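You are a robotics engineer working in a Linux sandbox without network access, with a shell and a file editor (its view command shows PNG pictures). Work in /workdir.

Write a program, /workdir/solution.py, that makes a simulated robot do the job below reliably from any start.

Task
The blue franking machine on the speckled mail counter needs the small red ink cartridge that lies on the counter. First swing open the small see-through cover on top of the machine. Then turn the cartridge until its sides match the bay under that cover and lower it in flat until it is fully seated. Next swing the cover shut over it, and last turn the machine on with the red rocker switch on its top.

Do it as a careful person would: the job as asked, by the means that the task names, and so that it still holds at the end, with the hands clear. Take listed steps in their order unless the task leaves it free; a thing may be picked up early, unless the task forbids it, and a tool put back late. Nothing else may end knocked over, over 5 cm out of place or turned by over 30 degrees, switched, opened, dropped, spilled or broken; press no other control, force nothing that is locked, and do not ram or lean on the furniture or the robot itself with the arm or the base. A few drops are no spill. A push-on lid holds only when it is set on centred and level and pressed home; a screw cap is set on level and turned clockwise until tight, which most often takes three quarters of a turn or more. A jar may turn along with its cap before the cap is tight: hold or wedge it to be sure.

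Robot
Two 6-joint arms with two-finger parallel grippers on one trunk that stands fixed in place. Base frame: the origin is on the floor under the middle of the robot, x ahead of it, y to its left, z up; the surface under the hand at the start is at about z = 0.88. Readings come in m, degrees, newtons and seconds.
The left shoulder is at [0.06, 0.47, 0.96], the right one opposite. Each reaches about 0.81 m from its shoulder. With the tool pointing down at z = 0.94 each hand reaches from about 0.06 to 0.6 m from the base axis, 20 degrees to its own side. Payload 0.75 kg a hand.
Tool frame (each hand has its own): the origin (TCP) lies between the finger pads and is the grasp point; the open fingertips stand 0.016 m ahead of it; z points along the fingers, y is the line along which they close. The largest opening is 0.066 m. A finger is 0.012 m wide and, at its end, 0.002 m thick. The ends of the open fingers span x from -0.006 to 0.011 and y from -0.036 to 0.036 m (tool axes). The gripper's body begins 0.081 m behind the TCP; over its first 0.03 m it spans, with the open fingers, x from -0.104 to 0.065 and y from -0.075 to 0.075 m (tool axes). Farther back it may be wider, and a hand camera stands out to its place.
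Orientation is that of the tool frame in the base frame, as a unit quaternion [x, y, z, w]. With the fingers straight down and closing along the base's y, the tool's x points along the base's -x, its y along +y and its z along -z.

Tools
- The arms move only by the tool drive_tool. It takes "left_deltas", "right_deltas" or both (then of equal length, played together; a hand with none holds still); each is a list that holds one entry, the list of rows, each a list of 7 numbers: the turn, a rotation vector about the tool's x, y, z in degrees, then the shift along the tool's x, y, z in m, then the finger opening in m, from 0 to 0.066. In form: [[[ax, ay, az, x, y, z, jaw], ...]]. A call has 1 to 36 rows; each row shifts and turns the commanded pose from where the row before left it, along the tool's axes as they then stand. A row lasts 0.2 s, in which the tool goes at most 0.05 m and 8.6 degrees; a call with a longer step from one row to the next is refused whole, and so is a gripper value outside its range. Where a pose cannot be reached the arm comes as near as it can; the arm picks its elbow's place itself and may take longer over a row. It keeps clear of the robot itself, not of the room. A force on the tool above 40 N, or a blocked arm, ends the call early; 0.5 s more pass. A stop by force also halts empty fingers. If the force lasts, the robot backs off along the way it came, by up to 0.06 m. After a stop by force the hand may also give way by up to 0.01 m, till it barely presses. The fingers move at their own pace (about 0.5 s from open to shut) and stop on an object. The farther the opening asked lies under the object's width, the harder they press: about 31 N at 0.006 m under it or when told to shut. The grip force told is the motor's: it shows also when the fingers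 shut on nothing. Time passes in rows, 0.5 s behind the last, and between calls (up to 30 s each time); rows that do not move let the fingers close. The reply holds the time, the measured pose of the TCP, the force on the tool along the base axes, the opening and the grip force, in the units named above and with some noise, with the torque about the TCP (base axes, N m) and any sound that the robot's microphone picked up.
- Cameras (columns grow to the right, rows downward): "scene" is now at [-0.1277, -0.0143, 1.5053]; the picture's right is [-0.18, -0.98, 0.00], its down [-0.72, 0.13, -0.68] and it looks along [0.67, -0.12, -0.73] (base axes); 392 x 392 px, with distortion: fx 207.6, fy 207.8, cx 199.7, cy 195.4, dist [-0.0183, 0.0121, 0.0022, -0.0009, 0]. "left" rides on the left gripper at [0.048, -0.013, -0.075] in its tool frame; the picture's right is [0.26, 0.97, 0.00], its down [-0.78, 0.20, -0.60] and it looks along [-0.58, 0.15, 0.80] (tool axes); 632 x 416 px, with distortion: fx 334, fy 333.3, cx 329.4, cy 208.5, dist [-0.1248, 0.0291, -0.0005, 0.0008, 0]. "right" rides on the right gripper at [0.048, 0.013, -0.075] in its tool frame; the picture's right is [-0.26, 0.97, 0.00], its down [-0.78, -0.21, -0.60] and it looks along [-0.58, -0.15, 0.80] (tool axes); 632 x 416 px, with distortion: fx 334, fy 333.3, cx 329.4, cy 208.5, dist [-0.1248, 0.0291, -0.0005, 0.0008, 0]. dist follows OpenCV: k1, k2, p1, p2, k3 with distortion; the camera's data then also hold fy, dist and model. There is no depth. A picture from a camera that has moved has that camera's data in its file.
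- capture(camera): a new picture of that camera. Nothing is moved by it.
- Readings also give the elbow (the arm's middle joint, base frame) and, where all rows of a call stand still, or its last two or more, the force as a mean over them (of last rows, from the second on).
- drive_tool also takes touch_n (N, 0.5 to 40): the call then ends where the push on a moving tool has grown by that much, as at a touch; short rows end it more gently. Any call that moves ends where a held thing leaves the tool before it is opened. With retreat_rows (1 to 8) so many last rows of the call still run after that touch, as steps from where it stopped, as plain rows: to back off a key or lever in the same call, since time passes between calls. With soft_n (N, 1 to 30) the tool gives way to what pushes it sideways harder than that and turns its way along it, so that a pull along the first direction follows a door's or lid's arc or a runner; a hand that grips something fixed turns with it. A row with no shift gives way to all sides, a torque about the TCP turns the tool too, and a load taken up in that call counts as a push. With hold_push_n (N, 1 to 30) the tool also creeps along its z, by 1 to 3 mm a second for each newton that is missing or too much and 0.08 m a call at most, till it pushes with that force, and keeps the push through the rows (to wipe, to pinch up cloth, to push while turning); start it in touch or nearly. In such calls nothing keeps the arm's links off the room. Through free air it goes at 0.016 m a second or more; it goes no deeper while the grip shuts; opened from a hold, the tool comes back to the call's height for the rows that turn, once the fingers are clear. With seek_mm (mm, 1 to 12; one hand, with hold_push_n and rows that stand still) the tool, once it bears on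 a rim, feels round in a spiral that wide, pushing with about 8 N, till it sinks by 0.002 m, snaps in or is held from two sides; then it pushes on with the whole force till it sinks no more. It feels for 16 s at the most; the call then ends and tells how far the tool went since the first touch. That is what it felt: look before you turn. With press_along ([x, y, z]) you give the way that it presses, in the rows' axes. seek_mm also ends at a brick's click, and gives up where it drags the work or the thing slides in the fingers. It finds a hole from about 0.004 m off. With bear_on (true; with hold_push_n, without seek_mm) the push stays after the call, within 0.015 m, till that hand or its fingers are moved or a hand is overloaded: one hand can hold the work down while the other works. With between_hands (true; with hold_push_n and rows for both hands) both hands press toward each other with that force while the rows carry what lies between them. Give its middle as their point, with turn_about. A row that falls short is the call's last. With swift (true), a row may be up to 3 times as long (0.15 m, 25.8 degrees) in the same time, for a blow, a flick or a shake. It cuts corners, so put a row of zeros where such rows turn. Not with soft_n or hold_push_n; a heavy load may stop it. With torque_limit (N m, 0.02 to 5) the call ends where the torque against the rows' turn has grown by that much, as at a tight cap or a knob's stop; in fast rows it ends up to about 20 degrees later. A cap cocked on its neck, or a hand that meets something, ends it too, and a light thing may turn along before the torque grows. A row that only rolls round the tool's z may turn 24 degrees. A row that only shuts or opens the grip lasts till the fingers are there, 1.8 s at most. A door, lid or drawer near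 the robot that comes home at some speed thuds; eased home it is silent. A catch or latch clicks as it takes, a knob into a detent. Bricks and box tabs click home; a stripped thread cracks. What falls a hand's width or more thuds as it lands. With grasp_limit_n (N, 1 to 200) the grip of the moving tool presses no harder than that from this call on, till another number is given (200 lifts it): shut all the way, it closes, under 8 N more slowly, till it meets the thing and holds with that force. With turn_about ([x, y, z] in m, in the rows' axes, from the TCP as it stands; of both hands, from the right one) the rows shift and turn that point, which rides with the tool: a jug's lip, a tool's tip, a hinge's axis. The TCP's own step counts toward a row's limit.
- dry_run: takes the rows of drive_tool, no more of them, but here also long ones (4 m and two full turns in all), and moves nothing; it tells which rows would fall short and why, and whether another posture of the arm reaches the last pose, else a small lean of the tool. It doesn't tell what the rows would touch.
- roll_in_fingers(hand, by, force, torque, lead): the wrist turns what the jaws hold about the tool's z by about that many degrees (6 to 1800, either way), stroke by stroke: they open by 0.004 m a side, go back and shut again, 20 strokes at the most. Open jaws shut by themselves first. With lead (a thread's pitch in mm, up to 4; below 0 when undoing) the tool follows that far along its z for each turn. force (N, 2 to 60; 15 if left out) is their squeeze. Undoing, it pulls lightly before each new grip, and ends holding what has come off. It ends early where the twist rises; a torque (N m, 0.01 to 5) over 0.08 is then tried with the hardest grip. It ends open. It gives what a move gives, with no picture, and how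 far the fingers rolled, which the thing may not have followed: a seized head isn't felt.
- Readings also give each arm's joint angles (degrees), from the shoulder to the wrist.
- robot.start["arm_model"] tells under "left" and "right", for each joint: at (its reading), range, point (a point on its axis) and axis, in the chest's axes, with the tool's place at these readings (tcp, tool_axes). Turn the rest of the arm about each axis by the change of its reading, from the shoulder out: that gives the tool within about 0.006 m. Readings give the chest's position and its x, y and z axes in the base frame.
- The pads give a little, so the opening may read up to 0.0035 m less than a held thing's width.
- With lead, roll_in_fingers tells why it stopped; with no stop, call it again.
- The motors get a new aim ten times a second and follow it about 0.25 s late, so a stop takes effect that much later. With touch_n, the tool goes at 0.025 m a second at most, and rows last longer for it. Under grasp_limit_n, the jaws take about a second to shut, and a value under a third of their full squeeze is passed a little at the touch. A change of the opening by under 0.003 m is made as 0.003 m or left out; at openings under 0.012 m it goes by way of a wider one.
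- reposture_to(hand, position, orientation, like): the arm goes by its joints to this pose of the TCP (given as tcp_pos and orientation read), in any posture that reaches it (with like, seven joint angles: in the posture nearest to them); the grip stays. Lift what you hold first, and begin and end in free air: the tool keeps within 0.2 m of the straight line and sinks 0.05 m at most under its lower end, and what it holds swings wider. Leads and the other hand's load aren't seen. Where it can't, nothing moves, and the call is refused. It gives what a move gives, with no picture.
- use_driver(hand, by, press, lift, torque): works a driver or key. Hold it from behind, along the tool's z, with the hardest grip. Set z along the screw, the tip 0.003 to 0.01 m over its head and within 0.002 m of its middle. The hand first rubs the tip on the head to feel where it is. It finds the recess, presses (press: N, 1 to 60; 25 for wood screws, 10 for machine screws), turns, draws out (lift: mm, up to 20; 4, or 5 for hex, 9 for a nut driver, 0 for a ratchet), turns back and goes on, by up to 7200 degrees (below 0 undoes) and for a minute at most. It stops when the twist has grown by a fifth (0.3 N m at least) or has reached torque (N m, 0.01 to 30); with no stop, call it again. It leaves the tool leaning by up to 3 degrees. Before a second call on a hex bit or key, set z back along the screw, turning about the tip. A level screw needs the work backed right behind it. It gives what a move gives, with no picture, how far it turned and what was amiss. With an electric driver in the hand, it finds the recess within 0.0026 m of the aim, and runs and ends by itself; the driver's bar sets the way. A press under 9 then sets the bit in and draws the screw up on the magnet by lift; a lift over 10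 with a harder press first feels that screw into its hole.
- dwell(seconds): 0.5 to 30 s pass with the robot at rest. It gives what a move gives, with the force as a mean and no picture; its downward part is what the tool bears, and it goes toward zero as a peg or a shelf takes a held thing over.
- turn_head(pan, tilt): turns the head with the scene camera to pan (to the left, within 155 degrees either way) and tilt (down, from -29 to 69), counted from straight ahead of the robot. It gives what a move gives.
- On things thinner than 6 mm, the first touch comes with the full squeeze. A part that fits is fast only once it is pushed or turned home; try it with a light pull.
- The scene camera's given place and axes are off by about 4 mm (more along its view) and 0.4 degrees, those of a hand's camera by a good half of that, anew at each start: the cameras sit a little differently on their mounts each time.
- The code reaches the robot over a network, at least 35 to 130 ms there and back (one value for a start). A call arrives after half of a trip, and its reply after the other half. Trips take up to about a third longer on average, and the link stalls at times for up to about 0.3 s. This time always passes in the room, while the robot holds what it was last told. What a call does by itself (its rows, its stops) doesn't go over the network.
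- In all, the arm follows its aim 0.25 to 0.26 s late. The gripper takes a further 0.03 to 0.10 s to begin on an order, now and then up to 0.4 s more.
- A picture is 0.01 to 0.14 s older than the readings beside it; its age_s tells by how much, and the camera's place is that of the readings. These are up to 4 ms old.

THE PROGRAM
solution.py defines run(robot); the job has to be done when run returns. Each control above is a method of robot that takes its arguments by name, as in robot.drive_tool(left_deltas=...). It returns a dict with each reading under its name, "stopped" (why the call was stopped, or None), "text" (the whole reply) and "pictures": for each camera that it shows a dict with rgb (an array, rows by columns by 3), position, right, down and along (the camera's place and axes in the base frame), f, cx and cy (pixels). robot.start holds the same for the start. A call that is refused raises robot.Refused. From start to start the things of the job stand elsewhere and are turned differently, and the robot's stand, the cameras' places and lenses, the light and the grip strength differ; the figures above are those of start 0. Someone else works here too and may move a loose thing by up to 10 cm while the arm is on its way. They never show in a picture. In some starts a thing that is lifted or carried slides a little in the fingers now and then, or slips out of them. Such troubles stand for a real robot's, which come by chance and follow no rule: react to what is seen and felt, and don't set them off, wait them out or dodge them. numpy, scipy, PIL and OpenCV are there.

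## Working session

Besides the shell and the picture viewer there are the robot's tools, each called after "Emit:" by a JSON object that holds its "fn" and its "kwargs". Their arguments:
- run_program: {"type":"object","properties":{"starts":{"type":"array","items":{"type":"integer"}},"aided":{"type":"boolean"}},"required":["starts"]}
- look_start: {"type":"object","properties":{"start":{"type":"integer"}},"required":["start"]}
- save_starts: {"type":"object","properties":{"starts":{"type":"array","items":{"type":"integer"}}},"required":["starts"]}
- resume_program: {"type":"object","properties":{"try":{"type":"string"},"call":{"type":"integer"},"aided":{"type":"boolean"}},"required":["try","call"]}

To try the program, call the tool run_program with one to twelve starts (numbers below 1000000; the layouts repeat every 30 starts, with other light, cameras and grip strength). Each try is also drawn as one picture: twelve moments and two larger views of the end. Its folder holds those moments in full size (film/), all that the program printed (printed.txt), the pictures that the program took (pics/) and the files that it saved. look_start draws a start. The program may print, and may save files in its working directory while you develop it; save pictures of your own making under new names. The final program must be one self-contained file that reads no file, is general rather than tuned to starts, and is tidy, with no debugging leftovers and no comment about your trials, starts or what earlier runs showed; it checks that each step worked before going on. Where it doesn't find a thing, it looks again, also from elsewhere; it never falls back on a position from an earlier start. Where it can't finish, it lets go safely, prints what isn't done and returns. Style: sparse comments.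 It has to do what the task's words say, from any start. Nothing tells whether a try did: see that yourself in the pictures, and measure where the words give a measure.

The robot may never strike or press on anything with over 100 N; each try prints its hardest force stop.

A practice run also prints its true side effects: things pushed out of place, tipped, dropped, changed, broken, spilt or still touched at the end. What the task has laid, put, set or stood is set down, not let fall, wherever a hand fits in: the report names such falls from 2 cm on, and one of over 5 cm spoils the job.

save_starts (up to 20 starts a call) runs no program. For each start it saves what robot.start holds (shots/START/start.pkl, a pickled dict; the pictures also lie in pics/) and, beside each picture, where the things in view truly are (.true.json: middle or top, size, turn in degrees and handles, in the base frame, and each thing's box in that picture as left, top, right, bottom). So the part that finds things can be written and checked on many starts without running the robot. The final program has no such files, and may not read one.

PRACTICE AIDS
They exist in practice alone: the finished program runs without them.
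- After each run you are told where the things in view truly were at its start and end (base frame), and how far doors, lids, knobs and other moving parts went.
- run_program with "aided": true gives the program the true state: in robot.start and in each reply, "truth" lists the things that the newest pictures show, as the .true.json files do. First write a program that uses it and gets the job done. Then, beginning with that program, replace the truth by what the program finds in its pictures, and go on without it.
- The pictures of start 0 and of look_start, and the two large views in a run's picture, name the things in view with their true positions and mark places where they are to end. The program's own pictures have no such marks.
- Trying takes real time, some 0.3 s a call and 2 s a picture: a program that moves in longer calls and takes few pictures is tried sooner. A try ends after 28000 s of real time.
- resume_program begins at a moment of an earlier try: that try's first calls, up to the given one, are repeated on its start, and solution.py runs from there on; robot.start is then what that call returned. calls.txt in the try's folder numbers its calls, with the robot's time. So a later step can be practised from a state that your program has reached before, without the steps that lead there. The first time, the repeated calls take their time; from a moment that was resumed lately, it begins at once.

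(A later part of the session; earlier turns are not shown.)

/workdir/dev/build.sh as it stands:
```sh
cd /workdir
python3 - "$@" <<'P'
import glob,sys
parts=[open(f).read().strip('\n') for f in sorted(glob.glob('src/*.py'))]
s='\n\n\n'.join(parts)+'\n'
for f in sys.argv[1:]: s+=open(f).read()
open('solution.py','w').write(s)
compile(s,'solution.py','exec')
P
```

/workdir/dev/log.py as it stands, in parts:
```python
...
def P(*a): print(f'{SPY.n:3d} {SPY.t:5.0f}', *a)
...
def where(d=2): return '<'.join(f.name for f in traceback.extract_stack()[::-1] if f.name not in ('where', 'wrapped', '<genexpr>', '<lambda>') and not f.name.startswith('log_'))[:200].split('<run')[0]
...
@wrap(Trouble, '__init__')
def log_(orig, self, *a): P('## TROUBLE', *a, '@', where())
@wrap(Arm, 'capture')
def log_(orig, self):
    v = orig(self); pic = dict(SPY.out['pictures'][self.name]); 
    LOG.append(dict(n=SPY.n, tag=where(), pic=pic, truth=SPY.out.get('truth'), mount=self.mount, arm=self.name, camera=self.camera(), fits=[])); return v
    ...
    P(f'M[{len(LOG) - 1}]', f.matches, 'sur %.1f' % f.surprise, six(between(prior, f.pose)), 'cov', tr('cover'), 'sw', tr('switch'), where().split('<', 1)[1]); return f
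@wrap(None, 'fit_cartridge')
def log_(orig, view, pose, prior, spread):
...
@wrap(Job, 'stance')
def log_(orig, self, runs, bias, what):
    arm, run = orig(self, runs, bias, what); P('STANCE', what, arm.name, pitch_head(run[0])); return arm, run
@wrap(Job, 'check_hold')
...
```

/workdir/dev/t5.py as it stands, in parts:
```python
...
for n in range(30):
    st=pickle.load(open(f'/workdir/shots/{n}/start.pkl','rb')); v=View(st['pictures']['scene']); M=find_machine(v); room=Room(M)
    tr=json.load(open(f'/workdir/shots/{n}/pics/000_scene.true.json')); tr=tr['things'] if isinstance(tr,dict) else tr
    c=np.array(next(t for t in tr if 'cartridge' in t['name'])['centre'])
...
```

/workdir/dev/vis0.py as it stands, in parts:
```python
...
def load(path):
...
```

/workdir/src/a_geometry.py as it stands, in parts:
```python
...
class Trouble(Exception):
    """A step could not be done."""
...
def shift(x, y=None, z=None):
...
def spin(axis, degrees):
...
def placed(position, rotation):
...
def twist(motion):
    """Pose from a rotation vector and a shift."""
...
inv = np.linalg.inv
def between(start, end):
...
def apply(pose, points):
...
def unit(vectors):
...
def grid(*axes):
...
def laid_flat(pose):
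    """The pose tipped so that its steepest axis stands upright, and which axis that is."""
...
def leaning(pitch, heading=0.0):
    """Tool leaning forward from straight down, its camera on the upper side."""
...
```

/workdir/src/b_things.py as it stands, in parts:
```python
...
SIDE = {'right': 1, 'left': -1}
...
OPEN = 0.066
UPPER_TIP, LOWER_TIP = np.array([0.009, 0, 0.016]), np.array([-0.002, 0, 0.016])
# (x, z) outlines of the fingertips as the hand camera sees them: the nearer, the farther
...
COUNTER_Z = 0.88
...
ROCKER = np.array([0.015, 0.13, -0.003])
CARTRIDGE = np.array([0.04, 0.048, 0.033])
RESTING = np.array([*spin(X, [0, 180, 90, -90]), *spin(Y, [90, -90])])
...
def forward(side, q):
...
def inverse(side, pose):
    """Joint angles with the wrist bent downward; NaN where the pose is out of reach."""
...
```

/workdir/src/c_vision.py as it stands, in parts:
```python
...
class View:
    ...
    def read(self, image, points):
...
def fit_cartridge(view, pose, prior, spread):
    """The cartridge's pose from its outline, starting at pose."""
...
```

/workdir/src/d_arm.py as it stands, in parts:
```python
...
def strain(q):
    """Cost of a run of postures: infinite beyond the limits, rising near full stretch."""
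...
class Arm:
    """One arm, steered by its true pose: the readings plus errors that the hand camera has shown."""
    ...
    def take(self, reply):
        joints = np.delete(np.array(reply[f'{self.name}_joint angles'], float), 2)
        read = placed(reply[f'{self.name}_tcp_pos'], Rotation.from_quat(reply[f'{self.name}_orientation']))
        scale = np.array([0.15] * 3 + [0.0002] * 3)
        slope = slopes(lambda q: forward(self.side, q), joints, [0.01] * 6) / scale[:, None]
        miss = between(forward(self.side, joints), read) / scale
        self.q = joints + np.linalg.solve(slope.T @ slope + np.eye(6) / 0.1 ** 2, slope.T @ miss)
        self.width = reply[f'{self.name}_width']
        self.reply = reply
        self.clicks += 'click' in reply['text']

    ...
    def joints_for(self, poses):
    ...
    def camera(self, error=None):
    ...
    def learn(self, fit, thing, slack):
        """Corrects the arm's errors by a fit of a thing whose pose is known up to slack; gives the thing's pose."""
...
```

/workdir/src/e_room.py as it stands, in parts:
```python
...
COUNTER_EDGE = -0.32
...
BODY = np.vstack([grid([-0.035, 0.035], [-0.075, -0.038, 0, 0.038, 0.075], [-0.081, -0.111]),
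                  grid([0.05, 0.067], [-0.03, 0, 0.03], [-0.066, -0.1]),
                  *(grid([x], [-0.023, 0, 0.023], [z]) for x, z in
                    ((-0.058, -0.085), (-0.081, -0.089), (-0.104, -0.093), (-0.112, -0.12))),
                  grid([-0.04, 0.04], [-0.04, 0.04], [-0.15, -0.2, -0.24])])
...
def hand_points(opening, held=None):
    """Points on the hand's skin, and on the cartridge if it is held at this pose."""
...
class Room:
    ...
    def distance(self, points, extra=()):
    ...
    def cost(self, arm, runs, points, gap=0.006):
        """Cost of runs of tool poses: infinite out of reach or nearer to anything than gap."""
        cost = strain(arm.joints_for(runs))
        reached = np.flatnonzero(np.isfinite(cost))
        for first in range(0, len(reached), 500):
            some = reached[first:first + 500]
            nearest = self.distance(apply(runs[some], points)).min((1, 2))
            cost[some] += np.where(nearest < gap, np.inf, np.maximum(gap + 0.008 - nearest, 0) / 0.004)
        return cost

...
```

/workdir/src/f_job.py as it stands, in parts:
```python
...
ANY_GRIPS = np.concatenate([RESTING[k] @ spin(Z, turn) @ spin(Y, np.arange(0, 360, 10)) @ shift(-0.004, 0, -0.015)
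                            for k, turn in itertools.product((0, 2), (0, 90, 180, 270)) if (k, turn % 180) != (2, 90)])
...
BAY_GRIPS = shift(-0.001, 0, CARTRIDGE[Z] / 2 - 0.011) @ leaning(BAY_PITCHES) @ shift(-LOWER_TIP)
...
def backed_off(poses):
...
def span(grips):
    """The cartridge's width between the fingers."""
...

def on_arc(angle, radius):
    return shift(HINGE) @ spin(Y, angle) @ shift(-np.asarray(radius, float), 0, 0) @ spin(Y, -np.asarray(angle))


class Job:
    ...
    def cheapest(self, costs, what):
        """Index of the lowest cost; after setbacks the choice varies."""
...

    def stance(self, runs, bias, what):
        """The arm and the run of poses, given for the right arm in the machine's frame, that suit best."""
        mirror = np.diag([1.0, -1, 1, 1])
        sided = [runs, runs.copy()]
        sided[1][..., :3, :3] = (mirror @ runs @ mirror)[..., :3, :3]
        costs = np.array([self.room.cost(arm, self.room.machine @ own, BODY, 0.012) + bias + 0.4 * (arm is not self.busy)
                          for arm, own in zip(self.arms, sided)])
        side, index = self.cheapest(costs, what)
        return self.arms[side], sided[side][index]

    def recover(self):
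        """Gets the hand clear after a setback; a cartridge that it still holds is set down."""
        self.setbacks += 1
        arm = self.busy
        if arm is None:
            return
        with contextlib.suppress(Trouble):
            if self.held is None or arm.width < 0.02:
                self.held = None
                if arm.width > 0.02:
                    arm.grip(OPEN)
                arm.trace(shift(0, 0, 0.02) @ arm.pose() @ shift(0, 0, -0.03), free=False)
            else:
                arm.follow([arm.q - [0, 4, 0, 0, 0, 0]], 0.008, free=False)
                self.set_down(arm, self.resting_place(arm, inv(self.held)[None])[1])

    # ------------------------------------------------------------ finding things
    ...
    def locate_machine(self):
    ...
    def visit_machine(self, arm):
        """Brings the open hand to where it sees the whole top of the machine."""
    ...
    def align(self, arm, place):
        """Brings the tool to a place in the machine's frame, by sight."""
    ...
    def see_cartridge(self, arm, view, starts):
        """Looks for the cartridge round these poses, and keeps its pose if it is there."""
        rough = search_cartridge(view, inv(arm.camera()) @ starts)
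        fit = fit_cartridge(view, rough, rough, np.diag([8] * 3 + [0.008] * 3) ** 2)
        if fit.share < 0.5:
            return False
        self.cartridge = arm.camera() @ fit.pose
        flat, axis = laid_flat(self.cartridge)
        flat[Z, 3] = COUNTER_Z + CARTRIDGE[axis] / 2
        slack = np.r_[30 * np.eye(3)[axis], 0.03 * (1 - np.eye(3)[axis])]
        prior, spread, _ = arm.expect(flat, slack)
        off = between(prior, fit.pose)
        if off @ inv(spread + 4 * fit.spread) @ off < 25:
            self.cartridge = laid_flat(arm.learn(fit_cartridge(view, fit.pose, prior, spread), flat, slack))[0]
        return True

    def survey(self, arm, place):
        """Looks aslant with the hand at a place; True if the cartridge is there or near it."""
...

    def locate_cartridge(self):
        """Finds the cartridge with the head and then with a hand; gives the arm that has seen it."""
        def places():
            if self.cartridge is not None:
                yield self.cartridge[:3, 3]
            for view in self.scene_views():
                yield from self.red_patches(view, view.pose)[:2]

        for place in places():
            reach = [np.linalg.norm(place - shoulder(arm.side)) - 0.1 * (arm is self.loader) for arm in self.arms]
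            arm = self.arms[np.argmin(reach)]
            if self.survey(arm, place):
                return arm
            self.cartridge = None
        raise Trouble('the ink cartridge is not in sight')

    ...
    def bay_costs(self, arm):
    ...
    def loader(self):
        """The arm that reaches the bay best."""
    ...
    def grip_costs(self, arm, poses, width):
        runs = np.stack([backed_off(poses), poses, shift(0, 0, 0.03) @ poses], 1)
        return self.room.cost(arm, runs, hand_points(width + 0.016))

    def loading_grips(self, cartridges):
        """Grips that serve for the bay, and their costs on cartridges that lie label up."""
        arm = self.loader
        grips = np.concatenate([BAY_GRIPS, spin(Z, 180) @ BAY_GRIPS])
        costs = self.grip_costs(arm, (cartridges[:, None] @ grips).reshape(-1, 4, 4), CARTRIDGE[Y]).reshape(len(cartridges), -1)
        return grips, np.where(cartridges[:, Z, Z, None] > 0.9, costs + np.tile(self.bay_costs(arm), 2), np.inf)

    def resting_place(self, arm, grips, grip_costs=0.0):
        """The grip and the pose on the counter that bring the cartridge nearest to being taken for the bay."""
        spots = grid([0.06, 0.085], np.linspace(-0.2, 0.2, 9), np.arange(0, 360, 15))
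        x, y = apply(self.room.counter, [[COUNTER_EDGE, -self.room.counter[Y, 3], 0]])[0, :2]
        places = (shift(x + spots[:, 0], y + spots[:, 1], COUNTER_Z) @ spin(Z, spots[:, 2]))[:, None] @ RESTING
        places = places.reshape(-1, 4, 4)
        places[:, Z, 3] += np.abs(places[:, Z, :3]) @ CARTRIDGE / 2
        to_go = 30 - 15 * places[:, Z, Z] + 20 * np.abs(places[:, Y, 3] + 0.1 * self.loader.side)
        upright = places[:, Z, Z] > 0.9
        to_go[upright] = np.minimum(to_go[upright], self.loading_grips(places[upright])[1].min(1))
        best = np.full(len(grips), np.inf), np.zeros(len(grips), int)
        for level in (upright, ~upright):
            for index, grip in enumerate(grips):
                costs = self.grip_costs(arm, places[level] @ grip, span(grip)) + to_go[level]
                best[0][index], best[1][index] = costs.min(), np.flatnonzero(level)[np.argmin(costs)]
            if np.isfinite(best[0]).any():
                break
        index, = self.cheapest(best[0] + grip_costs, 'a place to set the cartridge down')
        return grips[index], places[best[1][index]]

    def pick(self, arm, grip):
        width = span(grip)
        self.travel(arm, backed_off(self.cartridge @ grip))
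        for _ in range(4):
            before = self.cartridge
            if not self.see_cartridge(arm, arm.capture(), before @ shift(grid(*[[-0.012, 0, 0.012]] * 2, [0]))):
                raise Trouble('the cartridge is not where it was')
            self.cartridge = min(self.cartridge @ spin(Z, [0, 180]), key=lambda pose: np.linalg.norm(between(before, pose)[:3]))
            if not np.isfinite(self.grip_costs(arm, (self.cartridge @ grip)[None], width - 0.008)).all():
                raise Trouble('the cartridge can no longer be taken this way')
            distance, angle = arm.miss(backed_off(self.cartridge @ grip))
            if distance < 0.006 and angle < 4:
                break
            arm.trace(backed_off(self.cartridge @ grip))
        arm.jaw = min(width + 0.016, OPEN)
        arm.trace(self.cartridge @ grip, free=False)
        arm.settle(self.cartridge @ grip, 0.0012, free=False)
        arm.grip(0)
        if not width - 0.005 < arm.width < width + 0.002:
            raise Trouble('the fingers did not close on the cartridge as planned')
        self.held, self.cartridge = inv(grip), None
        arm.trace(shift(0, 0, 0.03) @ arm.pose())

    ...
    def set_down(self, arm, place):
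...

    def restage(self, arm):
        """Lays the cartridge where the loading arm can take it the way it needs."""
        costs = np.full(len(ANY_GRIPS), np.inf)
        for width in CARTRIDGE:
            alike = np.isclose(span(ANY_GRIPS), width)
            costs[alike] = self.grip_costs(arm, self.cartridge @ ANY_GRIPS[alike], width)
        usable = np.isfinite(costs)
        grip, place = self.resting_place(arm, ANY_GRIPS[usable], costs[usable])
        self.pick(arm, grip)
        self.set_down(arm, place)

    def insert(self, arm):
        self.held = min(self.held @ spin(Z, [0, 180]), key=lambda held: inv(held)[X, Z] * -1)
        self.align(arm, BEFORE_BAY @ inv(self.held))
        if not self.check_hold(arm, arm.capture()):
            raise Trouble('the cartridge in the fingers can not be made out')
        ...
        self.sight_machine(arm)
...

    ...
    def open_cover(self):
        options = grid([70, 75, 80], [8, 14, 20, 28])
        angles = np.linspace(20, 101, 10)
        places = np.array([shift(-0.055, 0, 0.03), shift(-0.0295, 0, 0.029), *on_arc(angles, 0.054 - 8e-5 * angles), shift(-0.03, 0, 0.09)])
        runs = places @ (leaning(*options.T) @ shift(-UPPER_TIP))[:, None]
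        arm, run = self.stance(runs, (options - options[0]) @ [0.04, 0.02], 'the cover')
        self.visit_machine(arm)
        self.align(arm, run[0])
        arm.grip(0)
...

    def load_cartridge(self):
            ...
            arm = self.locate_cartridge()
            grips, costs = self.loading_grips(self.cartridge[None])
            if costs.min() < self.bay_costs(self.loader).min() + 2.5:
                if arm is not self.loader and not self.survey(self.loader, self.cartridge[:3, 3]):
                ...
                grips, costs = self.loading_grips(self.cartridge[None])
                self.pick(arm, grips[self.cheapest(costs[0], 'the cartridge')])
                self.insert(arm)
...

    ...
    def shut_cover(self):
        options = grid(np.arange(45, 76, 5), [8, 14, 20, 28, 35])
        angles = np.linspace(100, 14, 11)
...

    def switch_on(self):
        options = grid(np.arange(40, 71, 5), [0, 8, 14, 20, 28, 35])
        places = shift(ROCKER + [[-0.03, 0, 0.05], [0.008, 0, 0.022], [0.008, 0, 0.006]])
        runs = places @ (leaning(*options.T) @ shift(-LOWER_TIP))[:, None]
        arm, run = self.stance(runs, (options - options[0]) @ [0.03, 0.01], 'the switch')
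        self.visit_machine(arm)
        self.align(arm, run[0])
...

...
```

```bash
cd /workdir; python3 - <<'E'
s=open('src/f_job.py').read()
old=s[s.index("    def stance(self"):s.index("    def recover(self")]
new='''    def stance(self, places, tips, pitches, what):
        """The arm and the tool poses, in the machine's frame, that best take points of the tool through places."""
        options = grid(pitches, [8, 14, 20, 28, 35])
        runs = [places @ leaning(options[:, :1], arm.side * options[:, 1:]) @ shift(-tips) for arm in self.arms]
        costs = np.array([self.room.cost(arm, self.room.machine @ own, BODY, 0.012) + 0.4 * (arm is not self.busy)
                          for arm, own in zip(self.arms, runs)])
        side, index = self.cheapest(costs + options @ [0.04, 0.02], what)
        return self.arms[side], runs[side][index]

'''
s=s.replace(old,new)
s=s.replace("        options = grid([70, 75, 80], [8, 14, 20, 28])\n","")
s=s.replace('''        runs = places @ (leaning(*options.T) @ shift(-UPPER_TIP))[:, None]
        arm, run = self.stance(runs, (options - options[0]) @ [0.04, 0.02], 'the cover')
''','''        arm, run = self.stance(places, UPPER_TIP, [70, 75, 80], 'the cover')
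''')
old=s[s.index("        options = grid(np.arange(45, 76, 5)"):s.index("        self.visit_machine(arm)\n        self.align(arm, shift(-0.03, 0, 0.02)")]
new='''        dragging = [on_arc(60, 0.085), on_arc(100, 0.075), *on_arc(np.linspace(100, 14, 11), 0.058)]
        places = np.array([*dragging, *shift(-0.027, 0, [0.06, 0.042])])
        tips = np.array([FINGER_BELLY] * len(dragging) + [LOWER_TIP] * 2)
        arm, run = self.stance(places, tips, np.arange(45, 76, 5), 'the cover')
'''
s=s.replace(old,new)
s=s.replace("        options = grid(np.arange(40, 71, 5), [0, 8, 14, 20, 28, 35])\n","")
s=s.replace('''        runs = places @ (leaning(*options.T) @ shift(-LOWER_TIP))[:, None]
        arm, run = self.stance(runs, (options - options[0]) @ [0.03, 0.01], 'the switch')
''','''        arm, run = self.stance(places, LOWER_TIP, np.arange(40, 71, 5), 'the switch')
''')
open('src/f_job.py','w').write(s)
s=open('src/b_things.py').read()
s=s.replace("UPPER_TIP, LOWER_TIP = np.array([0.009, 0, 0.016]), np.array([-0.002, 0, 0.016])","UPPER_TIP, LOWER_TIP, FINGER_BELLY = np.array([(0.009, 0, 0.016), (-0.002, 0, 0.016), (-0.003, 0, 0.008)])")
open('src/b_things.py','w').write(s)
s=open('dev/log.py').read()
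s=s.replace('''def log_(orig, self, runs, bias, what):
    arm, run = orig(self, runs, bias, what); P('STANCE', what,''','''def log_(orig, self, *a):
    arm, run = orig(self, *a); P('STANCE', a[-1],''')
open('dev/log.py','w').write(s)
E
cat > dev/plan.py <<'E'
# offline planner check: perfect vision, simple lag
import pickle, sys, glob, json, time
exec('\n'.join(open(f).read() for f in sorted(glob.glob('/workdir/src/*.py'))))
np.set_printoptions(precision=0, suppress=True, linewidth=200)
def ph(T): return 'p%.0f h%.0f %s' % (np.degrees(np.arccos(-T[2, 2])), np.degrees(np.arctan2(T[1, 2], T[0, 2])), 'top' if T[2, 0] > 0 else 'low')
class Fake:
    class Refused(Exception): pass
    def __init__(s,n):
        s.start=pickle.load(open(f'/workdir/shots/{n}/start.pkl','rb')); s.T={h:placed(s.start[h+'_tcp_pos'],Rotation.from_quat(s.start[h+'_orientation'])) for h in SIDE}; s.w={h:.066 for h in SIDE}; s.t=0; s.hold=0
    def rep(s):
        r=dict(stopped=None,text='click',pictures=s.start['pictures'])
        for h in SIDE:
            q=inverse(SIDE[h],s.T[h])+[0,1.2,.35,0,.1,0]; assert np.isfinite(q).all(); T=forward(SIDE[h],q)
            r[h+'_joint angles']=np.insert(q,2,0); r[h+'_tcp_pos']=T[:3,3]; r[h+'_orientation']=Rotation.from_matrix(T[:3,:3]).as_quat(); r[h+'_width']=max(s.w[h],s.hold)
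        return r
    def reposture_to(s,hand,position,orientation,like): s.T[hand]=placed(position,Rotation.from_quat(orientation)); return s.rep()
    def capture(s,camera): return s.rep()
    def drive_tool(s,**kw):
        for h in SIDE:
            for row in kw.get(h+'_deltas',[[]])[0]:
                assert np.linalg.norm(row[:3])<8.6 and np.linalg.norm(row[3:6])<.05,row
                s.T[h]=s.T[h]@twist(np.array(row[:6])); s.w[h]=row[6]; s.t+=.2
                if not np.isfinite(inverse(SIDE[h],s.T[h])).all(): print('[far]',end='')
        s.t+=.6
        return s.rep()
Arm.capture=lambda s:None
Arm.calibrate=lambda s,v:None
Job.sight_machine=lambda s,a,slack=None:(1,2)
bay_is_bare=lambda *a:True
cover_angle=lambda *a:0
Job.check_hold=lambda *a:True
def see(s,arm,view,starts):
    if s.cartridge is None: s.cartridge=TRUE
    return True
Job.see_cartridge=see
Job.red_patches=lambda s,v,c:[TRUE[:3,3] if s.cartridge is None else s.cartridge[:3,3]]
def seated(s,arm): s.align(arm, shift(-0.04, 0, 0.07) @ leaning(60, 8 * arm.side)); return True
if 'SEATCHECK' not in globals(): Job.is_seated=seated
_p,_s,_st=Job.pick,Job.set_down,Job.stance
def pick(s,arm,grip): print('| pick',arm.name[0],ph(s.cartridge@grip),int(span(grip)*1e3+.5),end=' '); s.robot.hold=span(grip); _p(s,arm,grip)
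def sd(s,arm,place): print('set',place[:2,3]*100,'up%.0f'%place[2,2],end=' '); _s(s,arm,place); s.cartridge=place; s.robot.hold=0
def st(s,*a): arm,run=_st(s,*a); print('|',arm.name[0],ph(run[0])[:-4],end=' '); s.robot.hold=0; return arm,run
Job.pick,Job.set_down,Job.stance=pick,sd,st
Trouble.__init__=lambda s,*a:print('TROUBLE',*a,end=' ')
face=int(sys.argv[1])
for n in [int(a) for a in sys.argv[2:]] or range(30):
    tr=json.load(open(f'/workdir/shots/{n}/pics/000_scene.true.json')); tr=tr['things'] if isinstance(tr,dict) else tr
    c=next(t for t in tr if 'cartridge' in t['name']); TRUE=shift(c['centre'])@spin(Z,c['yaw']-90)@RESTING[face]; TRUE[2,3]=.88+np.abs(TRUE[2,:3])@CARTRIDGE/2
    f=Fake(n); t=time.time(); print(n,TRUE[:2,3]*100,end=' '); run(f); print('t=%.0f cpu %.0f'%(f.t,time.time()-t),flush=True)
E
(python3 dev/plan.py 0 $(seq 0 14) > /tmp/a.txt 2>&1 &) ; python3 dev/plan.py 0 $(seq 15 29) > /tmp/b.txt 2>&1; sleep 5; cat /tmp/a.txt /tmp/b.txt | cut -c1-330
```

```text
0 [38. 14.] | r p70 h8 | pick r p50 h66 top 48 | r p45 h8 | r p50 h8 t=140 cpu 1
1 [26.  4.] | r p70 h8 | pick r p40 h49 top 48 | r p45 h8 | r p50 h8 t=112 cpu 1
2 [39.  4.] | r p70 h8 TROUBLE a place to set the cartridge down is out of reach TROUBLE a place to set the cartridge down is out of reach TROUBLE a place to set the cartridge down is out of reach TROUBLE a place to set the cartridge down is out of reach TROUBLE a place to set the cartridge down is out of reach TROUBLE a place t
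t=79 cpu 12
3 [30. 12.] | r p70 h8 | pick r p45 h30 top 48 | r p45 h8 | r p50 h8 t=131 cpu 0
4 [33. 11.] | r p70 h8 | pick r p45 h21 top 48 | r p45 h8 | r p45 h8 t=130 cpu 0
5 [33.  9.] | r p70 h8 | pick l p10 h-167 low 40 set [29. -4.] up1 | pick r p45 h-30 top 48 | r p45 h8 | r p50 h8 t=153 cpu 10
6 [28. 28.] | r p70 h8 | pick l p10 h74 low 48 TROUBLE the left hand is held up | pick l p10 h164 top 40 set [30. -5.] up1 | pick r p50 h-0 top 48 | r p60 h8 | l p45 h-14 t=191 cpu 22
7 [28. 35.] | l p70 h-8 | pick l p10 h80 low 48 set [30. -5.] up1 | pick l p65 h-45 top 48 | l p70 h-14 | l p40 h-8 t=147 cpu 8
8 [28.  5.] | r p70 h8 | pick r p50 h43 top 48 | r p60 h8 | l p50 h-8 t=132 cpu 0
9 [30. 11.] | r p70 h8 | pick l p10 h-26 low 48 set [28. -5.] up1 | pick r p45 h90 top 48 | r p55 h14 | l p45 h-8 t=185 cpu 3
15 [33.  9.] | r p70 h8 | pick r p35 h122 top 48 | r p50 h8 | r p40 h8 t=129 cpu 0
16 [32. 27.] | l p70 h-8 | pick l p65 h33 top 48 | l p70 h-14 | l p40 h-8 t=109 cpu 1
17 [28. 18.] | r p70 h8 | pick r p45 h90 top 48 | r p45 h8 | r p50 h8 t=133 cpu 2
18 [27. -8.] | r p70 h8 | pick r p45 h113 top 48 | r p45 h8 | r p40 h8 t=122 cpu 1
19 [30. 15.] | r p70 h8 | pick r p45 h38 top 48 | r p55 h14 | l p45 h-14 t=144 cpu 1
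20 [32.  8.] | r p70 h8 | pick r p45 h59 top 48 | r p45 h8 | r p50 h8 t=132 cpu 1
21 [40. 11.] | r p70 h8 | pick l p10 h2 low 48 set [40.  0.] up1 | pick r p45 h90 top 48 | r p55 h28 | r p50 h8 t=184 cpu 6
22 [33.  7.] | r p70 h8 | pick r p45 h37 top 48 | r p50 h8 | r p50 h8 t=124 cpu 1
23 [27.  7.] | r p70 h8 | pick r p45 h-14 top 48 | r p45 h8 | r p40 h8 t=128 cpu 1
24 [35. 15.] | r p70 h8 | pick l p10 h-130 low 40 set [34. -5.] up1 | pick r p45 h15 top 48 | r p45 h8 | r p50 h8 t=157 cpu 7
25 [44.  0.] | r p70 h8 | pick r p20 h51 low 48 set [ 41. -20.] up1 | pick r p45 h0 top 48 | r p60 h8 TROUBLE the switch is out of reach TROUBLE the switch is out of reach TROUBLE the switch is out of reach Not done: switch the machine on (the switch is out of reach).
t=131 cpu 3
26 [33. 20.] | r p70 h8 | pick l p10 h170 low 48 set [30. -5.] up1 | pick r p45 h90 top 48 | r p45 h8 | r p50 h8 t=168 cpu 10
27 [27.  9.] | r p70 h8 | pick l p10 h-22 low 48 set [29. -5.] up1 | pick r p50 h-30 top 48 | r p60 h8 | l p45 h-8 t=170 cpu 11
28 [34.  9.] | r p70 h8 | pick r p45 h44 top 48 | r p50 h8 | r p40 h8 t=124 cpu 1
29 [34. 15.] | r p70 h14 | pick l p10 h5 low 48 set [36.  0.] up1 | pick r p70 h0 top 48 | r p70 h28 | l p45 h-8 t=174 cpu 7
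```

```bash
cd /workdir; sleep 20; tail -6 /tmp/a.txt | cut -c1-250; cat > /tmp/dbg.py <<'E'
import sys
sys.argv=['x','0','2']
src=open('/workdir/dev/plan.py').read().split('face=int')[0]; exec(src)
np.set_printoptions(precision=1)
for n in (2,25,6):
    tr=json.load(open(f'/workdir/shots/{n}/pics/000_scene.true.json')); tr=tr['things'] if isinstance(tr,dict) else tr
    c=next(t for t in tr if 'cartridge' in t['name']); TRUE=shift(c['centre'])@spin(Z,c['yaw']-90)
    job=Job(Fake(n)); job.locate_machine(); print(n,'in machine',apply(inv(job.room.machine),[c['centre']])*1e3,c['yaw'],job.room.machine[:3,3]*1e3)
    for arm in job.arms:
        out=[]
        for g in ANY_GRIPS:
            T=TRUE@g; runs=np.stack([backed_off(T),T,shift(0,0,.03)@T])
            st=strain(arm.joints_for(runs))
            if np.isfinite(st):
                d=job.room.distance(apply(runs,hand_points(span(g)+.016))); out.append((round(d.min()*1e3),round(st,1),ph(T),int(span(g)*1e3)))
        print(arm.name,sorted(out)[::-1][:7])
    if n==25:
        arm=job.arms[0]
        for p,h in itertools.product((55,60,65,70),(14,35,45)):
            r=job.room.machine@shift(ROCKER + [[-0.03, 0, 0.05], [0.008, 0, 0.022], [0.008, 0, 0.006]])@leaning(p,h)@shift(-LOWER_TIP)
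            print(p,h,strain(arm.joints_for(r)),job.room.distance(apply(r,BODY)).min(1)*1e3,arm.joints_for(r)[2])
E
python3 /tmp/dbg.py
```

```text
9 [30. 11.] | r p70 h8 | pick l p10 h-26 low 48 set [28. -5.] up1 | pick r p45 h90 top 48 | r p55 h14 | l p45 h-8 t=185 cpu 3
10 [26. 11.] | r p70 h8 | pick l p10 h-26 low 48 set [28. -5.] up1 | pick r p45 h90 top 48 | r p45 h8 | r p40 h8 t=163 cpu 3
11 [35. -3.] | r p70 h8 | pick r p45 h82 top 48 | r p50 h8 | r p50 h8 t=125 cpu 0
12 [33. -2.] | r p70 h8 | pick r p40 h91 top 48 | r p45 h8 | r p40 h8 t=123 cpu 0
13 [36. 14.] | r p70 h14 | pick l p10 h-57 low 48 set [34.  0.] up1 | pick r p70 h30 top 48 | r p70 h28 | l p50 h-8 t=175 cpu 3
14 [39.  6.] | r p70 h8 | pick r p30 h17 low 40 set [ 34. -20.] up1 | pick r p45 h0 top 48 | r p45 h8 | r p45 h8 t=144 cpu 2
2 in machine [[-210.9  270.9 -123. ]] 70.0 [ 599.7 -227.5 1019. ]
right [(6, np.float64(0.0), 'p40 h70 low', 40), (5, np.float64(0.9), 'p50 h70 low', 40), (5, np.float64(0.0), 'p40 h70 top', 40), (4, np.float64(0.0), 'p30 h70 low', 40), (3, np.float64(1.0), 'p50 h70 top', 40), (3, np.float64(0.0), 'p30 h70 top', 40), (3, np.float64(0.0), 'p20 h70 low', 40)]
left [(14, np.float64(0.0), 'p10 h-20 top', 48), (14, np.float64(0.0), 'p10 h-20 low', 48), (13, np.float64(0.0), 'p30 h-20 low', 48), (13, np.float64(0.0), 'p20 h-20 top', 48), (13, np.float64(0.0), 'p20 h-20 low', 48), (12, np.float64(0.0), 'p50 h-20 low', 48), (12, np.float64(0.0), 'p40 h-20 low', 48)]
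25 in machine [[-231.   229.8 -123. ]] -39.0 [ 667.6 -228.2 1019. ]
right [(14, np.float64(1.1), 'p10 h51 low', 48), (13, np.float64(0.0), 'p30 h51 low', 48), (13, np.float64(0.0), 'p20 h51 low', 48), (12, np.float64(0.1), 'p40 h51 low', 48), (-29, np.float64(0.0), 'p90 h1 top', 33), (-29, np.float64(0.0), 'p90 h1 low', 33), (-33, np.float64(0.3), 'p90 h-9 low', 33)]
left [(14, np.float64(2.9), 'p10 h-39 top', 40), (14, np.float64(1.2), 'p10 h-39 low', 40), (13, np.float64(0.4), 'p20 h-39 top', 40), (13, np.float64(0.0), 'p30 h-39 low', 40), (13, np.float64(0.0), 'p20 h-39 low', 40), (12, np.float64(1.0), 'p50 h-39 low', 40), (12, np.float64(0.0), 'p40 h-39 low', 40)]
55 14 1.816422586655954 [61.6 20.4  6.4] [  35.5   49.6   32.9  -23.9   46.9 -150.7]
55 35 inf [38.8  6.6 -5. ] [ 29.1  46.   39.7   8.2  39.7 170.1]
55 45 1.5936800987833273 [ 34.6   2.2 -12.5] [ 26.   48.9  34.2  22.4  45.6 152.5]
60 14 0.08430511217604852 [48.9  8.5 -6.3] [  35.9   45.3   44.1  -32.    36.8 -142.3]
60 35 inf [ 32.3  -2.8 -17.6] [ 28.9  42.4  49.4  11.7  28.9 166.5]
60 45 0.0 [ 25.9 -10.2 -18.8] [ 25.6  44.8  45.1  30.2  35.5 144.5]
65 14 0.0 [ 36.1  -4.4 -15.6] [  36.3   42.9   51.7  -43.6   29.3 -130.6]
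65 35 1.2117021550708942 [ 24.9 -15.5 -24.8] [ 28.8  40.3  56.4  18.3  19.3 159.9]
65 45 0.0 [ 17.1 -16.5 -24.9] [ 25.3  42.4  52.6  41.8  27.8 132.8]
70 14 0.0937034529128539 [ 23.3 -17.3 -20.6] [  36.5   41.6   57.4  -60.3   24.1 -114. ]
70 35 inf [ 12.2 -23.2 -22.9] [ 28.7  39.1  61.8  34.6  11.1 143.6]
70 45 0.3575368214423339 [  5.1 -23.9 -23.4] [ 25.1  41.2  58.2  59.2  22.3 115.5]
6 in machine [[-275.1  359.6 -123. ]] 164.0 [ 557.1  -76.8 1019. ]
right []
left [(15, np.float64(0.0), 'p0 h74 low', 48), (15, np.float64(0.0), 'p0 h164 low', 40), (15, np.float64(0.0), 'p0 h-16 low', 40), (15, np.float64(0.0), 'p0 h-106 low', 48), (14, np.float64(0.0), 'p10 h74 top', 48), (14, np.float64(0.0), 'p10 h74 low', 48), (14, np.float64(0.0), 'p10 h164 top', 40)]
```

```bash
cd /workdir; cat > /tmp/dbg.py <<'E'
import sys
src=open('/workdir/dev/plan.py').read().split('face=int')[0]; exec(src)
np.set_printoptions(precision=1)
job=Job(Fake(25)); job.locate_machine()
for bay in ((.656,-.23),(.668,-.22),(.656,-.28),(.606,-.23),(.556,-.18),(.606,-.03),(.556,-.08)):
    job.room.machine=shift(*bay,1.019)
    for arm in job.arms:
        o=grid(np.arange(35,71,2.5),np.arange(-20,50,5),np.arange(-45,46,7.5))
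        r=job.room.machine@shift(ROCKER + [[-0.025, 0, 0.035], [0.008, 0, 0.018], [0.008, 0, 0.003]])@(leaning(o[:,0],arm.side*o[:,1])@spin(Z,arm.side*o[:,2])@shift(-LOWER_TIP))[:,None]
        st=strain(arm.joints_for(r)); d=job.room.distance(apply(r,BODY)).min((1,2))*1e3
        c=st+np.maximum(25-d,0)/5+np.abs(o[:,2])/60
        if np.isfinite(c).any(): print(bay,arm.name,[(o[i].tolist(),round(float(st[i]),1),round(d[i])) for i in np.argsort(c)[:4]])
E
python3 /tmp/dbg.py
```

```text
(0.656, -0.23) right [([50.0, 25.0, 22.5], 1.4, 17), ([50.0, 20.0, 22.5], 1.8, 18), ([52.5, 35.0, 30.0], 0.4, 11), ([52.5, 25.0, 22.5], 0.4, 11)]
(0.668, -0.22) right [([57.5, 30.0, 30.0], 0.2, 1), ([57.5, 20.0, 30.0], 0.6, 3), ([55.0, 20.0, 30.0], 1.6, 8), ([55.0, 35.0, 30.0], 1.1, 5)]
(0.656, -0.28) right [([47.5, 15.0, 22.5], 0.1, 25), ([47.5, 20.0, 22.5], 0.0, 24), ([47.5, 15.0, 15.0], 0.2, 23), ([47.5, 10.0, 22.5], 0.6, 26)]
(0.606, -0.23) right [([47.5, 5.0, 0.0], 0.2, 25), ([45.0, 15.0, 15.0], 0.0, 28), ([47.5, 10.0, 15.0], 0.0, 24), ([47.5, 10.0, 22.5], 0.0, 26)]
(0.556, -0.18) right [([47.5, 5.0, 0.0], 0.2, 25), ([45.0, 10.0, 7.5], 0.1, 29), ([45.0, 15.0, 15.0], 0.0, 28), ([47.5, 5.0, -7.5], 0.2, 25)]
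(0.556, -0.18) left [([60.0, 35.0, 0.0], 0.0, 33), ([62.5, 30.0, 0.0], 0.0, 27), ([62.5, 35.0, 0.0], 0.0, 30), ([65.0, 30.0, 0.0], 0.0, 25)]
(0.606, -0.03) left [([47.5, 10.0, 0.0], 0.0, 27), ([47.5, 45.0, 0.0], 0.0, 46), ([57.5, 45.0, 0.0], 0.0, 37), ([50.0, 15.0, 0.0], 0.0, 26)]
(0.556, -0.08) right [([55.0, 35.0, 30.0], 1.2, 5), ([55.0, 40.0, 30.0], 0.9, 3), ([52.5, 40.0, 30.0], 2.1, 9), ([60.0, 35.0, 37.5], 0.0, -2)]
(0.556, -0.08) left [([47.5, 10.0, 0.0], 0.0, 27), ([45.0, 25.0, 0.0], 0.0, 46), ([45.0, 20.0, 0.0], 0.0, 43), ([47.5, 25.0, 0.0], 0.0, 43)]
```

```bash
cd /workdir; python3 - <<'E'
s=open('src/f_job.py').read()
old=s[s.index("    def stance(self"):s.index("    def recover(self")]
new='''    def stance(self, places, tips, pitches, what):
        """Picks an arm and brings it to the machine; gives it with tool poses that take the tips through the places."""
        options = grid(pitches, [8, 14, 20, 28, 35], [0, 12, 24])

        def weigh(arm):
            runs = places @ leaning(options[:, :1], arm.side * options[:, 1:2]) @ spin(Z, arm.side * options[:, 2:]) @ shift(-tips)
            return runs, self.room.cost(arm, self.room.machine @ runs, BODY) + options @ [0.04, 0.02, 0.03]

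        arm = self.arms[self.cheapest([weigh(arm)[1].min() + 0.5 * (arm is not self.busy) for arm in self.arms], what)[0]]
        self.visit_machine(arm)
        runs, costs = weigh(arm)
        return arm, runs[self.cheapest(costs, what)]

'''
s=s.replace(old,new)
s=s.replace("'the cover')\n        self.visit_machine(arm)\n","'the cover')\n").replace("'the switch')\n        self.visit_machine(arm)\n","'the switch')\n")
s=s.replace("np.arange(40, 71, 5), 'the switch'","np.arange(40, 66, 2.5), 'the switch'")
s=s.replace("[[-0.03, 0, 0.05], [0.008, 0, 0.022], [0.008, 0, 0.006]]","[[-0.025, 0, 0.035], [0.008, 0, 0.018], [0.008, 0, 0.005]]")
old=s[s.index("    def loading_grips(self"):s.index("    def pick(self")]
new='''    def loading_grips(self, cartridges):
        """Grips that serve for the bay, and what each costs on each cartridge beyond the least possible."""
        arm = self.loader
        grips, at_bay = np.concatenate([BAY_GRIPS, spin(Z, 180) @ BAY_GRIPS]), np.tile(self.bay_costs(arm), 2)
        poses = cartridges[:, None] @ grips
        costs = self.grip_costs(arm, poses, CARTRIDGE[Y]) + 0.3 * (1 - unit(poses[..., :2, Z])[..., X])
        return grips, np.where(cartridges[:, Z, Z, None] > 0.9, costs + at_bay - at_bay.min(), np.inf)

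    def resting_places(self):
        """Poses on the counter's free front strip, and how far each leaves the cartridge from being loaded."""
        def strip(turn, faces):
            spots = grid([0.06, 0.085], np.linspace(-0.2, 0.2, 9), np.arange(0, 360, turn))
            front = apply(self.room.counter, [[COUNTER_EDGE, 0, 0]])[0, X]
            places = ((shift(front + spots[:, 0], spots[:, 1], 0) @ spin(Z, spots[:, 2]))[:, None] @ faces).reshape(-1, 4, 4)
            places[:, Z, 3] = COUNTER_Z + np.abs(places[:, Z, :3]) @ CARTRIDGE / 2
            return places

        ready, others = strip(15, RESTING[:1]), strip(45, RESTING[[0, 2, 4]])[::2]
        costs = self.loading_grips(ready)[1].min(1)
        best = np.argsort(costs)[:120]
        detours = 30 - 20 * others[:, Z, Z] + 20 * np.abs(others[:, Y, 3] + 0.05 * self.loader.side)
        return np.concatenate([ready[best], others]), np.concatenate([costs[best], detours])

    def placing_costs(self, arm, grip, places):
        return self.grip_costs(arm, places @ grip, span(grip))

'''
s=s.replace(old,new)
s=s.replace('''        runs = np.stack([backed_off(poses), poses, shift(0, 0, 0.03) @ poses], 1)
        return self.room.cost(arm, runs, hand_points(width + 0.016))
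''','''        runs = np.stack([backed_off(poses), poses, shift(0, 0, 0.03) @ poses], -3).reshape(-1, 3, 4, 4)
        return self.room.cost(arm, runs, hand_points(width + 0.016)).reshape(poses.shape[:-2])
''')
s=s.replace("(self.cartridge @ grip)[None], width - 0.008)).all()","self.cartridge @ grip, width - 0.008))")
old=s[s.index("    def restage(self"):s.index("    def insert(self")]
new='''    def restage(self, seen_by):
        """Lays the cartridge where the loading arm can take it the way the bay needs."""
        places, to_go = self.resting_places()
        costs = np.full((2, len(ANY_GRIPS), len(places)), np.inf)
        for (side, arm), (index, grip) in itertools.product(enumerate(self.arms), enumerate(ANY_GRIPS)):
            taking = self.grip_costs(arm, self.cartridge @ grip, span(grip)) + (arm is not seen_by)
            if np.isfinite(taking):
                costs[side, index] = taking + self.grip_costs(arm, places @ grip, span(grip)) + to_go
        side, index, place = self.cheapest(costs, 'the cartridge')
        if self.arms[side] is not seen_by:
            self.look_again(self.arms[side])
        self.pick(self.arms[side], ANY_GRIPS[index])
        self.set_down(self.arms[side], places[place])

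'''
s=s.replace(old,new)
s=s.replace('''    def placing_costs(self, arm, grip, places):
        return self.grip_costs(arm, places @ grip, span(grip))

''','')
s=s.replace('''                self.set_down(arm, self.resting_place(arm, inv(self.held)[None])[1])
''','''                places, to_go = self.resting_places()
                costs = self.grip_costs(arm, places @ inv(self.held), arm.width) + to_go
                self.set_down(arm, places[self.cheapest(costs, 'the counter')])
''')
s=s.replace('''    def locate_cartridge(self):''','''    def look_again(self, arm):
        """Has this arm see the cartridge for itself."""
        if not self.survey(arm, self.cartridge[:3, 3]):
            raise Trouble('the cartridge is not where it was')

    def locate_cartridge(self):''')
s=s.replace('''            self.cartridge = min(self.cartridge @ spin(Z, [0, 180]), key=lambda pose: np.linalg.norm(between(before, pose)[:3]))
''','')
s=s.replace('''            before = self.cartridge
            if not self.see_cartridge(arm, arm.capture(), before @ shift(grid(*[[-0.012, 0, 0.012]] * 2, [0]))):''','''            if not self.see_cartridge(arm, arm.capture(), shift(grid(*[[-0.012, 0, 0.012]] * 2, [0])) @ self.cartridge):''')
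s=s.replace('''        self.cartridge = arm.camera() @ fit.pose
        flat, axis = laid_flat(self.cartridge)
''','''        pose = arm.camera() @ fit.pose
        flat, axis = laid_flat(pose)
''')
s=s.replace('''            self.cartridge = laid_flat(arm.learn(fit_cartridge(view, fit.pose, prior, spread), flat, slack))[0]
''','''            pose = laid_flat(arm.learn(fit_cartridge(view, fit.pose, prior, spread), flat, slack))[0]
        self.cartridge = pose if self.cartridge is None else same_way_round(pose, self.cartridge)
''')
s=s.replace("        self.held = min(self.held @ spin(Z, [0, 180]), key=lambda held: inv(held)[X, Z] * -1)\n","        self.held = same_way_round(self.held, inv(BAY_GRIPS[4]))\n")
s=s.replace('''def on_arc(''','''def same_way_round(cartridge, like):
    """The cartridge looks the same after half a turn: the one of both poses that is nearer to like."""
    return min(cartridge @ spin(Z, [0, 180]), key=lambda pose: np.linalg.norm(between(like, pose)[:3]))


def on_arc(''')
old=s[s.index("            grips, costs = self.loading_grips(self.cartridge[None])\n            if costs.min()"):s.index("                self.pick(arm, grips[self.cheapest(costs[0]")]
new='''            if self.loading_grips(self.cartridge[None])[1].min() < 2.5:
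                if arm is not self.loader:
                    arm = self.loader
                    self.look_again(arm)
                grips, costs = self.loading_grips(self.cartridge[None])
'''
s=s.replace(old,new)
open('src/f_job.py','w').write(s)
s=open('src/e_room.py').read()
s=s.replace("np.maximum(gap + 0.008 - nearest, 0) / 0.004)","np.maximum(0.022 - nearest, 0) / 0.006)")
open('src/e_room.py','w').write(s)
E
(python3 dev/plan.py 0 $(seq 0 14) > /tmp/a.txt 2>&1 &) ; python3 dev/plan.py 0 $(seq 15 29) > /tmp/b.txt 2>&1; sleep 15; cat /tmp/a.txt /tmp/b.txt | cut -c1-230
```

```text
0 [38. 14.] | r p70 h8 | pick l p0 h-24 low 40 set [34.  0.] up1 | pick r p45 h-0 top 48 | r p45 h8 | r p48 h8 t=156 cpu 5
1 [26.  4.] | r p70 h8 | pick r p40 h49 top 48 | r p45 h8 | r p48 h14 t=113 cpu 1
2 [39.  4.] | r p70 h8 | pick l p10 h-20 low 48 set [34.  0.] up1 | pick r p45 h0 top 48 | r p45 h8 | r p48 h8 t=148 cpu 3
3 [30. 12.] | r p70 h8 | pick r p45 h30 top 48 | r p45 h8 | r p48 h8 t=132 cpu 1
4 [33. 11.] | r p70 h8 | pick r p45 h21 top 48 | r p45 h8 | r p45 h8 t=129 cpu 1
5 [33.  9.] | r p70 h8 | pick l p0 h-167 low 40 set [29.  0.] up1 | pick r p45 h0 top 48 | r p45 h8 | r p48 h8 t=160 cpu 5
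6 [28. 28.] | r p70 h8 | pick l p0 h74 low 48 TROUBLE the left hand is held up | pick l p0 h74 low 48 set [30.  0.] up1 | pick r p55 h0 top 48 | r p60 h14 | l p48 h-8 t=185 cpu 10
7 [28. 35.] | l p70 h-8 | pick l p0 h80 low 48 set [32.  0.] up1 | pick l p65 h-0 top 48 | l p70 h-14 | l p40 h-8 t=151 cpu 6
8 [28.  5.] | r p70 h8 | pick r p50 h43 top 48 | r p60 h8 | l p50 h-8 t=132 cpu 1
9 [30. 11.] | r p70 h8 | pick l p0 h-26 low 48 set [28.  0.] up1 | pick r p45 h-0 top 48 | r p55 h14 | l p45 h-8 t=176 cpu 5
10 [26. 11.] | r p70 h8 | pick l p0 h-26 low 48 set [28.  0.] up1 | pick r p45 h0 top 48 | r p45 h8 | r p40 h8 t=145 cpu 6
11 [35. -3.] | r p70 h8 | pick r p45 h82 top 48 | r p50 h8 | r p48 h8 t=125 cpu 1
12 [33. -2.] | r p70 h8 | pick r p0 h1 low 40 set [ 30. -20.] up1 | pick r p45 h0 top 48 | r p45 h8 | r p40 h8 t=141 cpu 4
13 [36. 14.] | r p70 h14 | pick l p0 h-57 low 48 set [37.  5.] up1 | pick r p65 h-0 top 48 | r p70 h28 | l p50 h-8 t=176 cpu 3
14 [39.  6.] | r p70 h8 | pick r p30 h17 low 40 set [33. -5.] up1 | pick r p45 h-0 top 48 | r p45 h8 | r p45 h8 t=140 cpu 2
15 [33.  9.] | r p70 h8 | pick l p0 h-148 low 40 set [34.  0.] up1 | pick r p45 h-0 top 48 | r p50 h8 | r p40 h8 t=146 cpu 6
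16 [32. 27.] | l p70 h-8 | pick l p65 h33 top 48 | l p70 h-14 | l p40 h-8 t=109 cpu 1
17 [28. 18.] | r p70 h8 | pick r p45 h90 top 48 | r p45 h8 | r p48 h14 t=136 cpu 2
18 [27. -8.] | r p70 h8 | pick r p40 h113 top 48 | r p45 h8 | r p40 h8 t=123 cpu 1
19 [30. 15.] | r p70 h8 | pick r p45 h38 top 48 | r p55 h14 | l p43 h-14 t=143 cpu 1
20 [32.  8.] | r p70 h8 | pick r p45 h59 top 48 | r p45 h8 | r p48 h8 t=133 cpu 1
21 [40. 11.] | r p70 h8 | pick l p0 h2 low 48 set [40.  5.] up1 | pick r p45 h-0 top 48 | r p55 h8 | r p50 h8 t=155 cpu 4
22 [33.  7.] | r p70 h8 | pick r p45 h37 top 48 | r p50 h8 | r p48 h8 t=124 cpu 1
23 [27.  7.] | r p70 h8 | pick r p45 h-14 top 48 | r p45 h8 | r p40 h8 t=129 cpu 1
24 [35. 15.] | r p70 h8 | pick l p0 h-130 low 40 set [34.  5.] up1 | pick r p45 h0 top 48 | r p45 h8 | r p48 h8 t=161 cpu 5
25 [44.  0.] | r p70 h8 | pick r p20 h51 low 48 set [ 41. -20.] up1 | pick r p45 h0 top 48 | r p60 h8 | r p52 h20 t=138 cpu 3
26 [33. 20.] | r p70 h8 | pick l p0 h170 low 48 set [33.  0.] up1 | pick r p45 h-0 top 48 | r p45 h8 | r p48 h8 t=157 cpu 5
27 [27.  9.] | r p70 h8 | pick l p0 h-22 low 48 set [29.  0.] up1 | pick r p50 h-0 top 48 | r p60 h8 | l p45 h-8 t=177 cpu 5
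28 [34.  9.] | r p70 h8 | pick r p45 h44 top 48 | r p50 h8 | r p40 h8 t=124 cpu 1
29 [34. 15.] | r p70 h8 | pick l p0 h5 low 48 set [36.  5.] up1 | pick r p65 h-0 top 48 | r p70 h28 | l p45 h-8 t=177 cpu 5
```

```bash
cd /workdir; sh dev/build.sh dev/log.py
```

```text
(no output)
```

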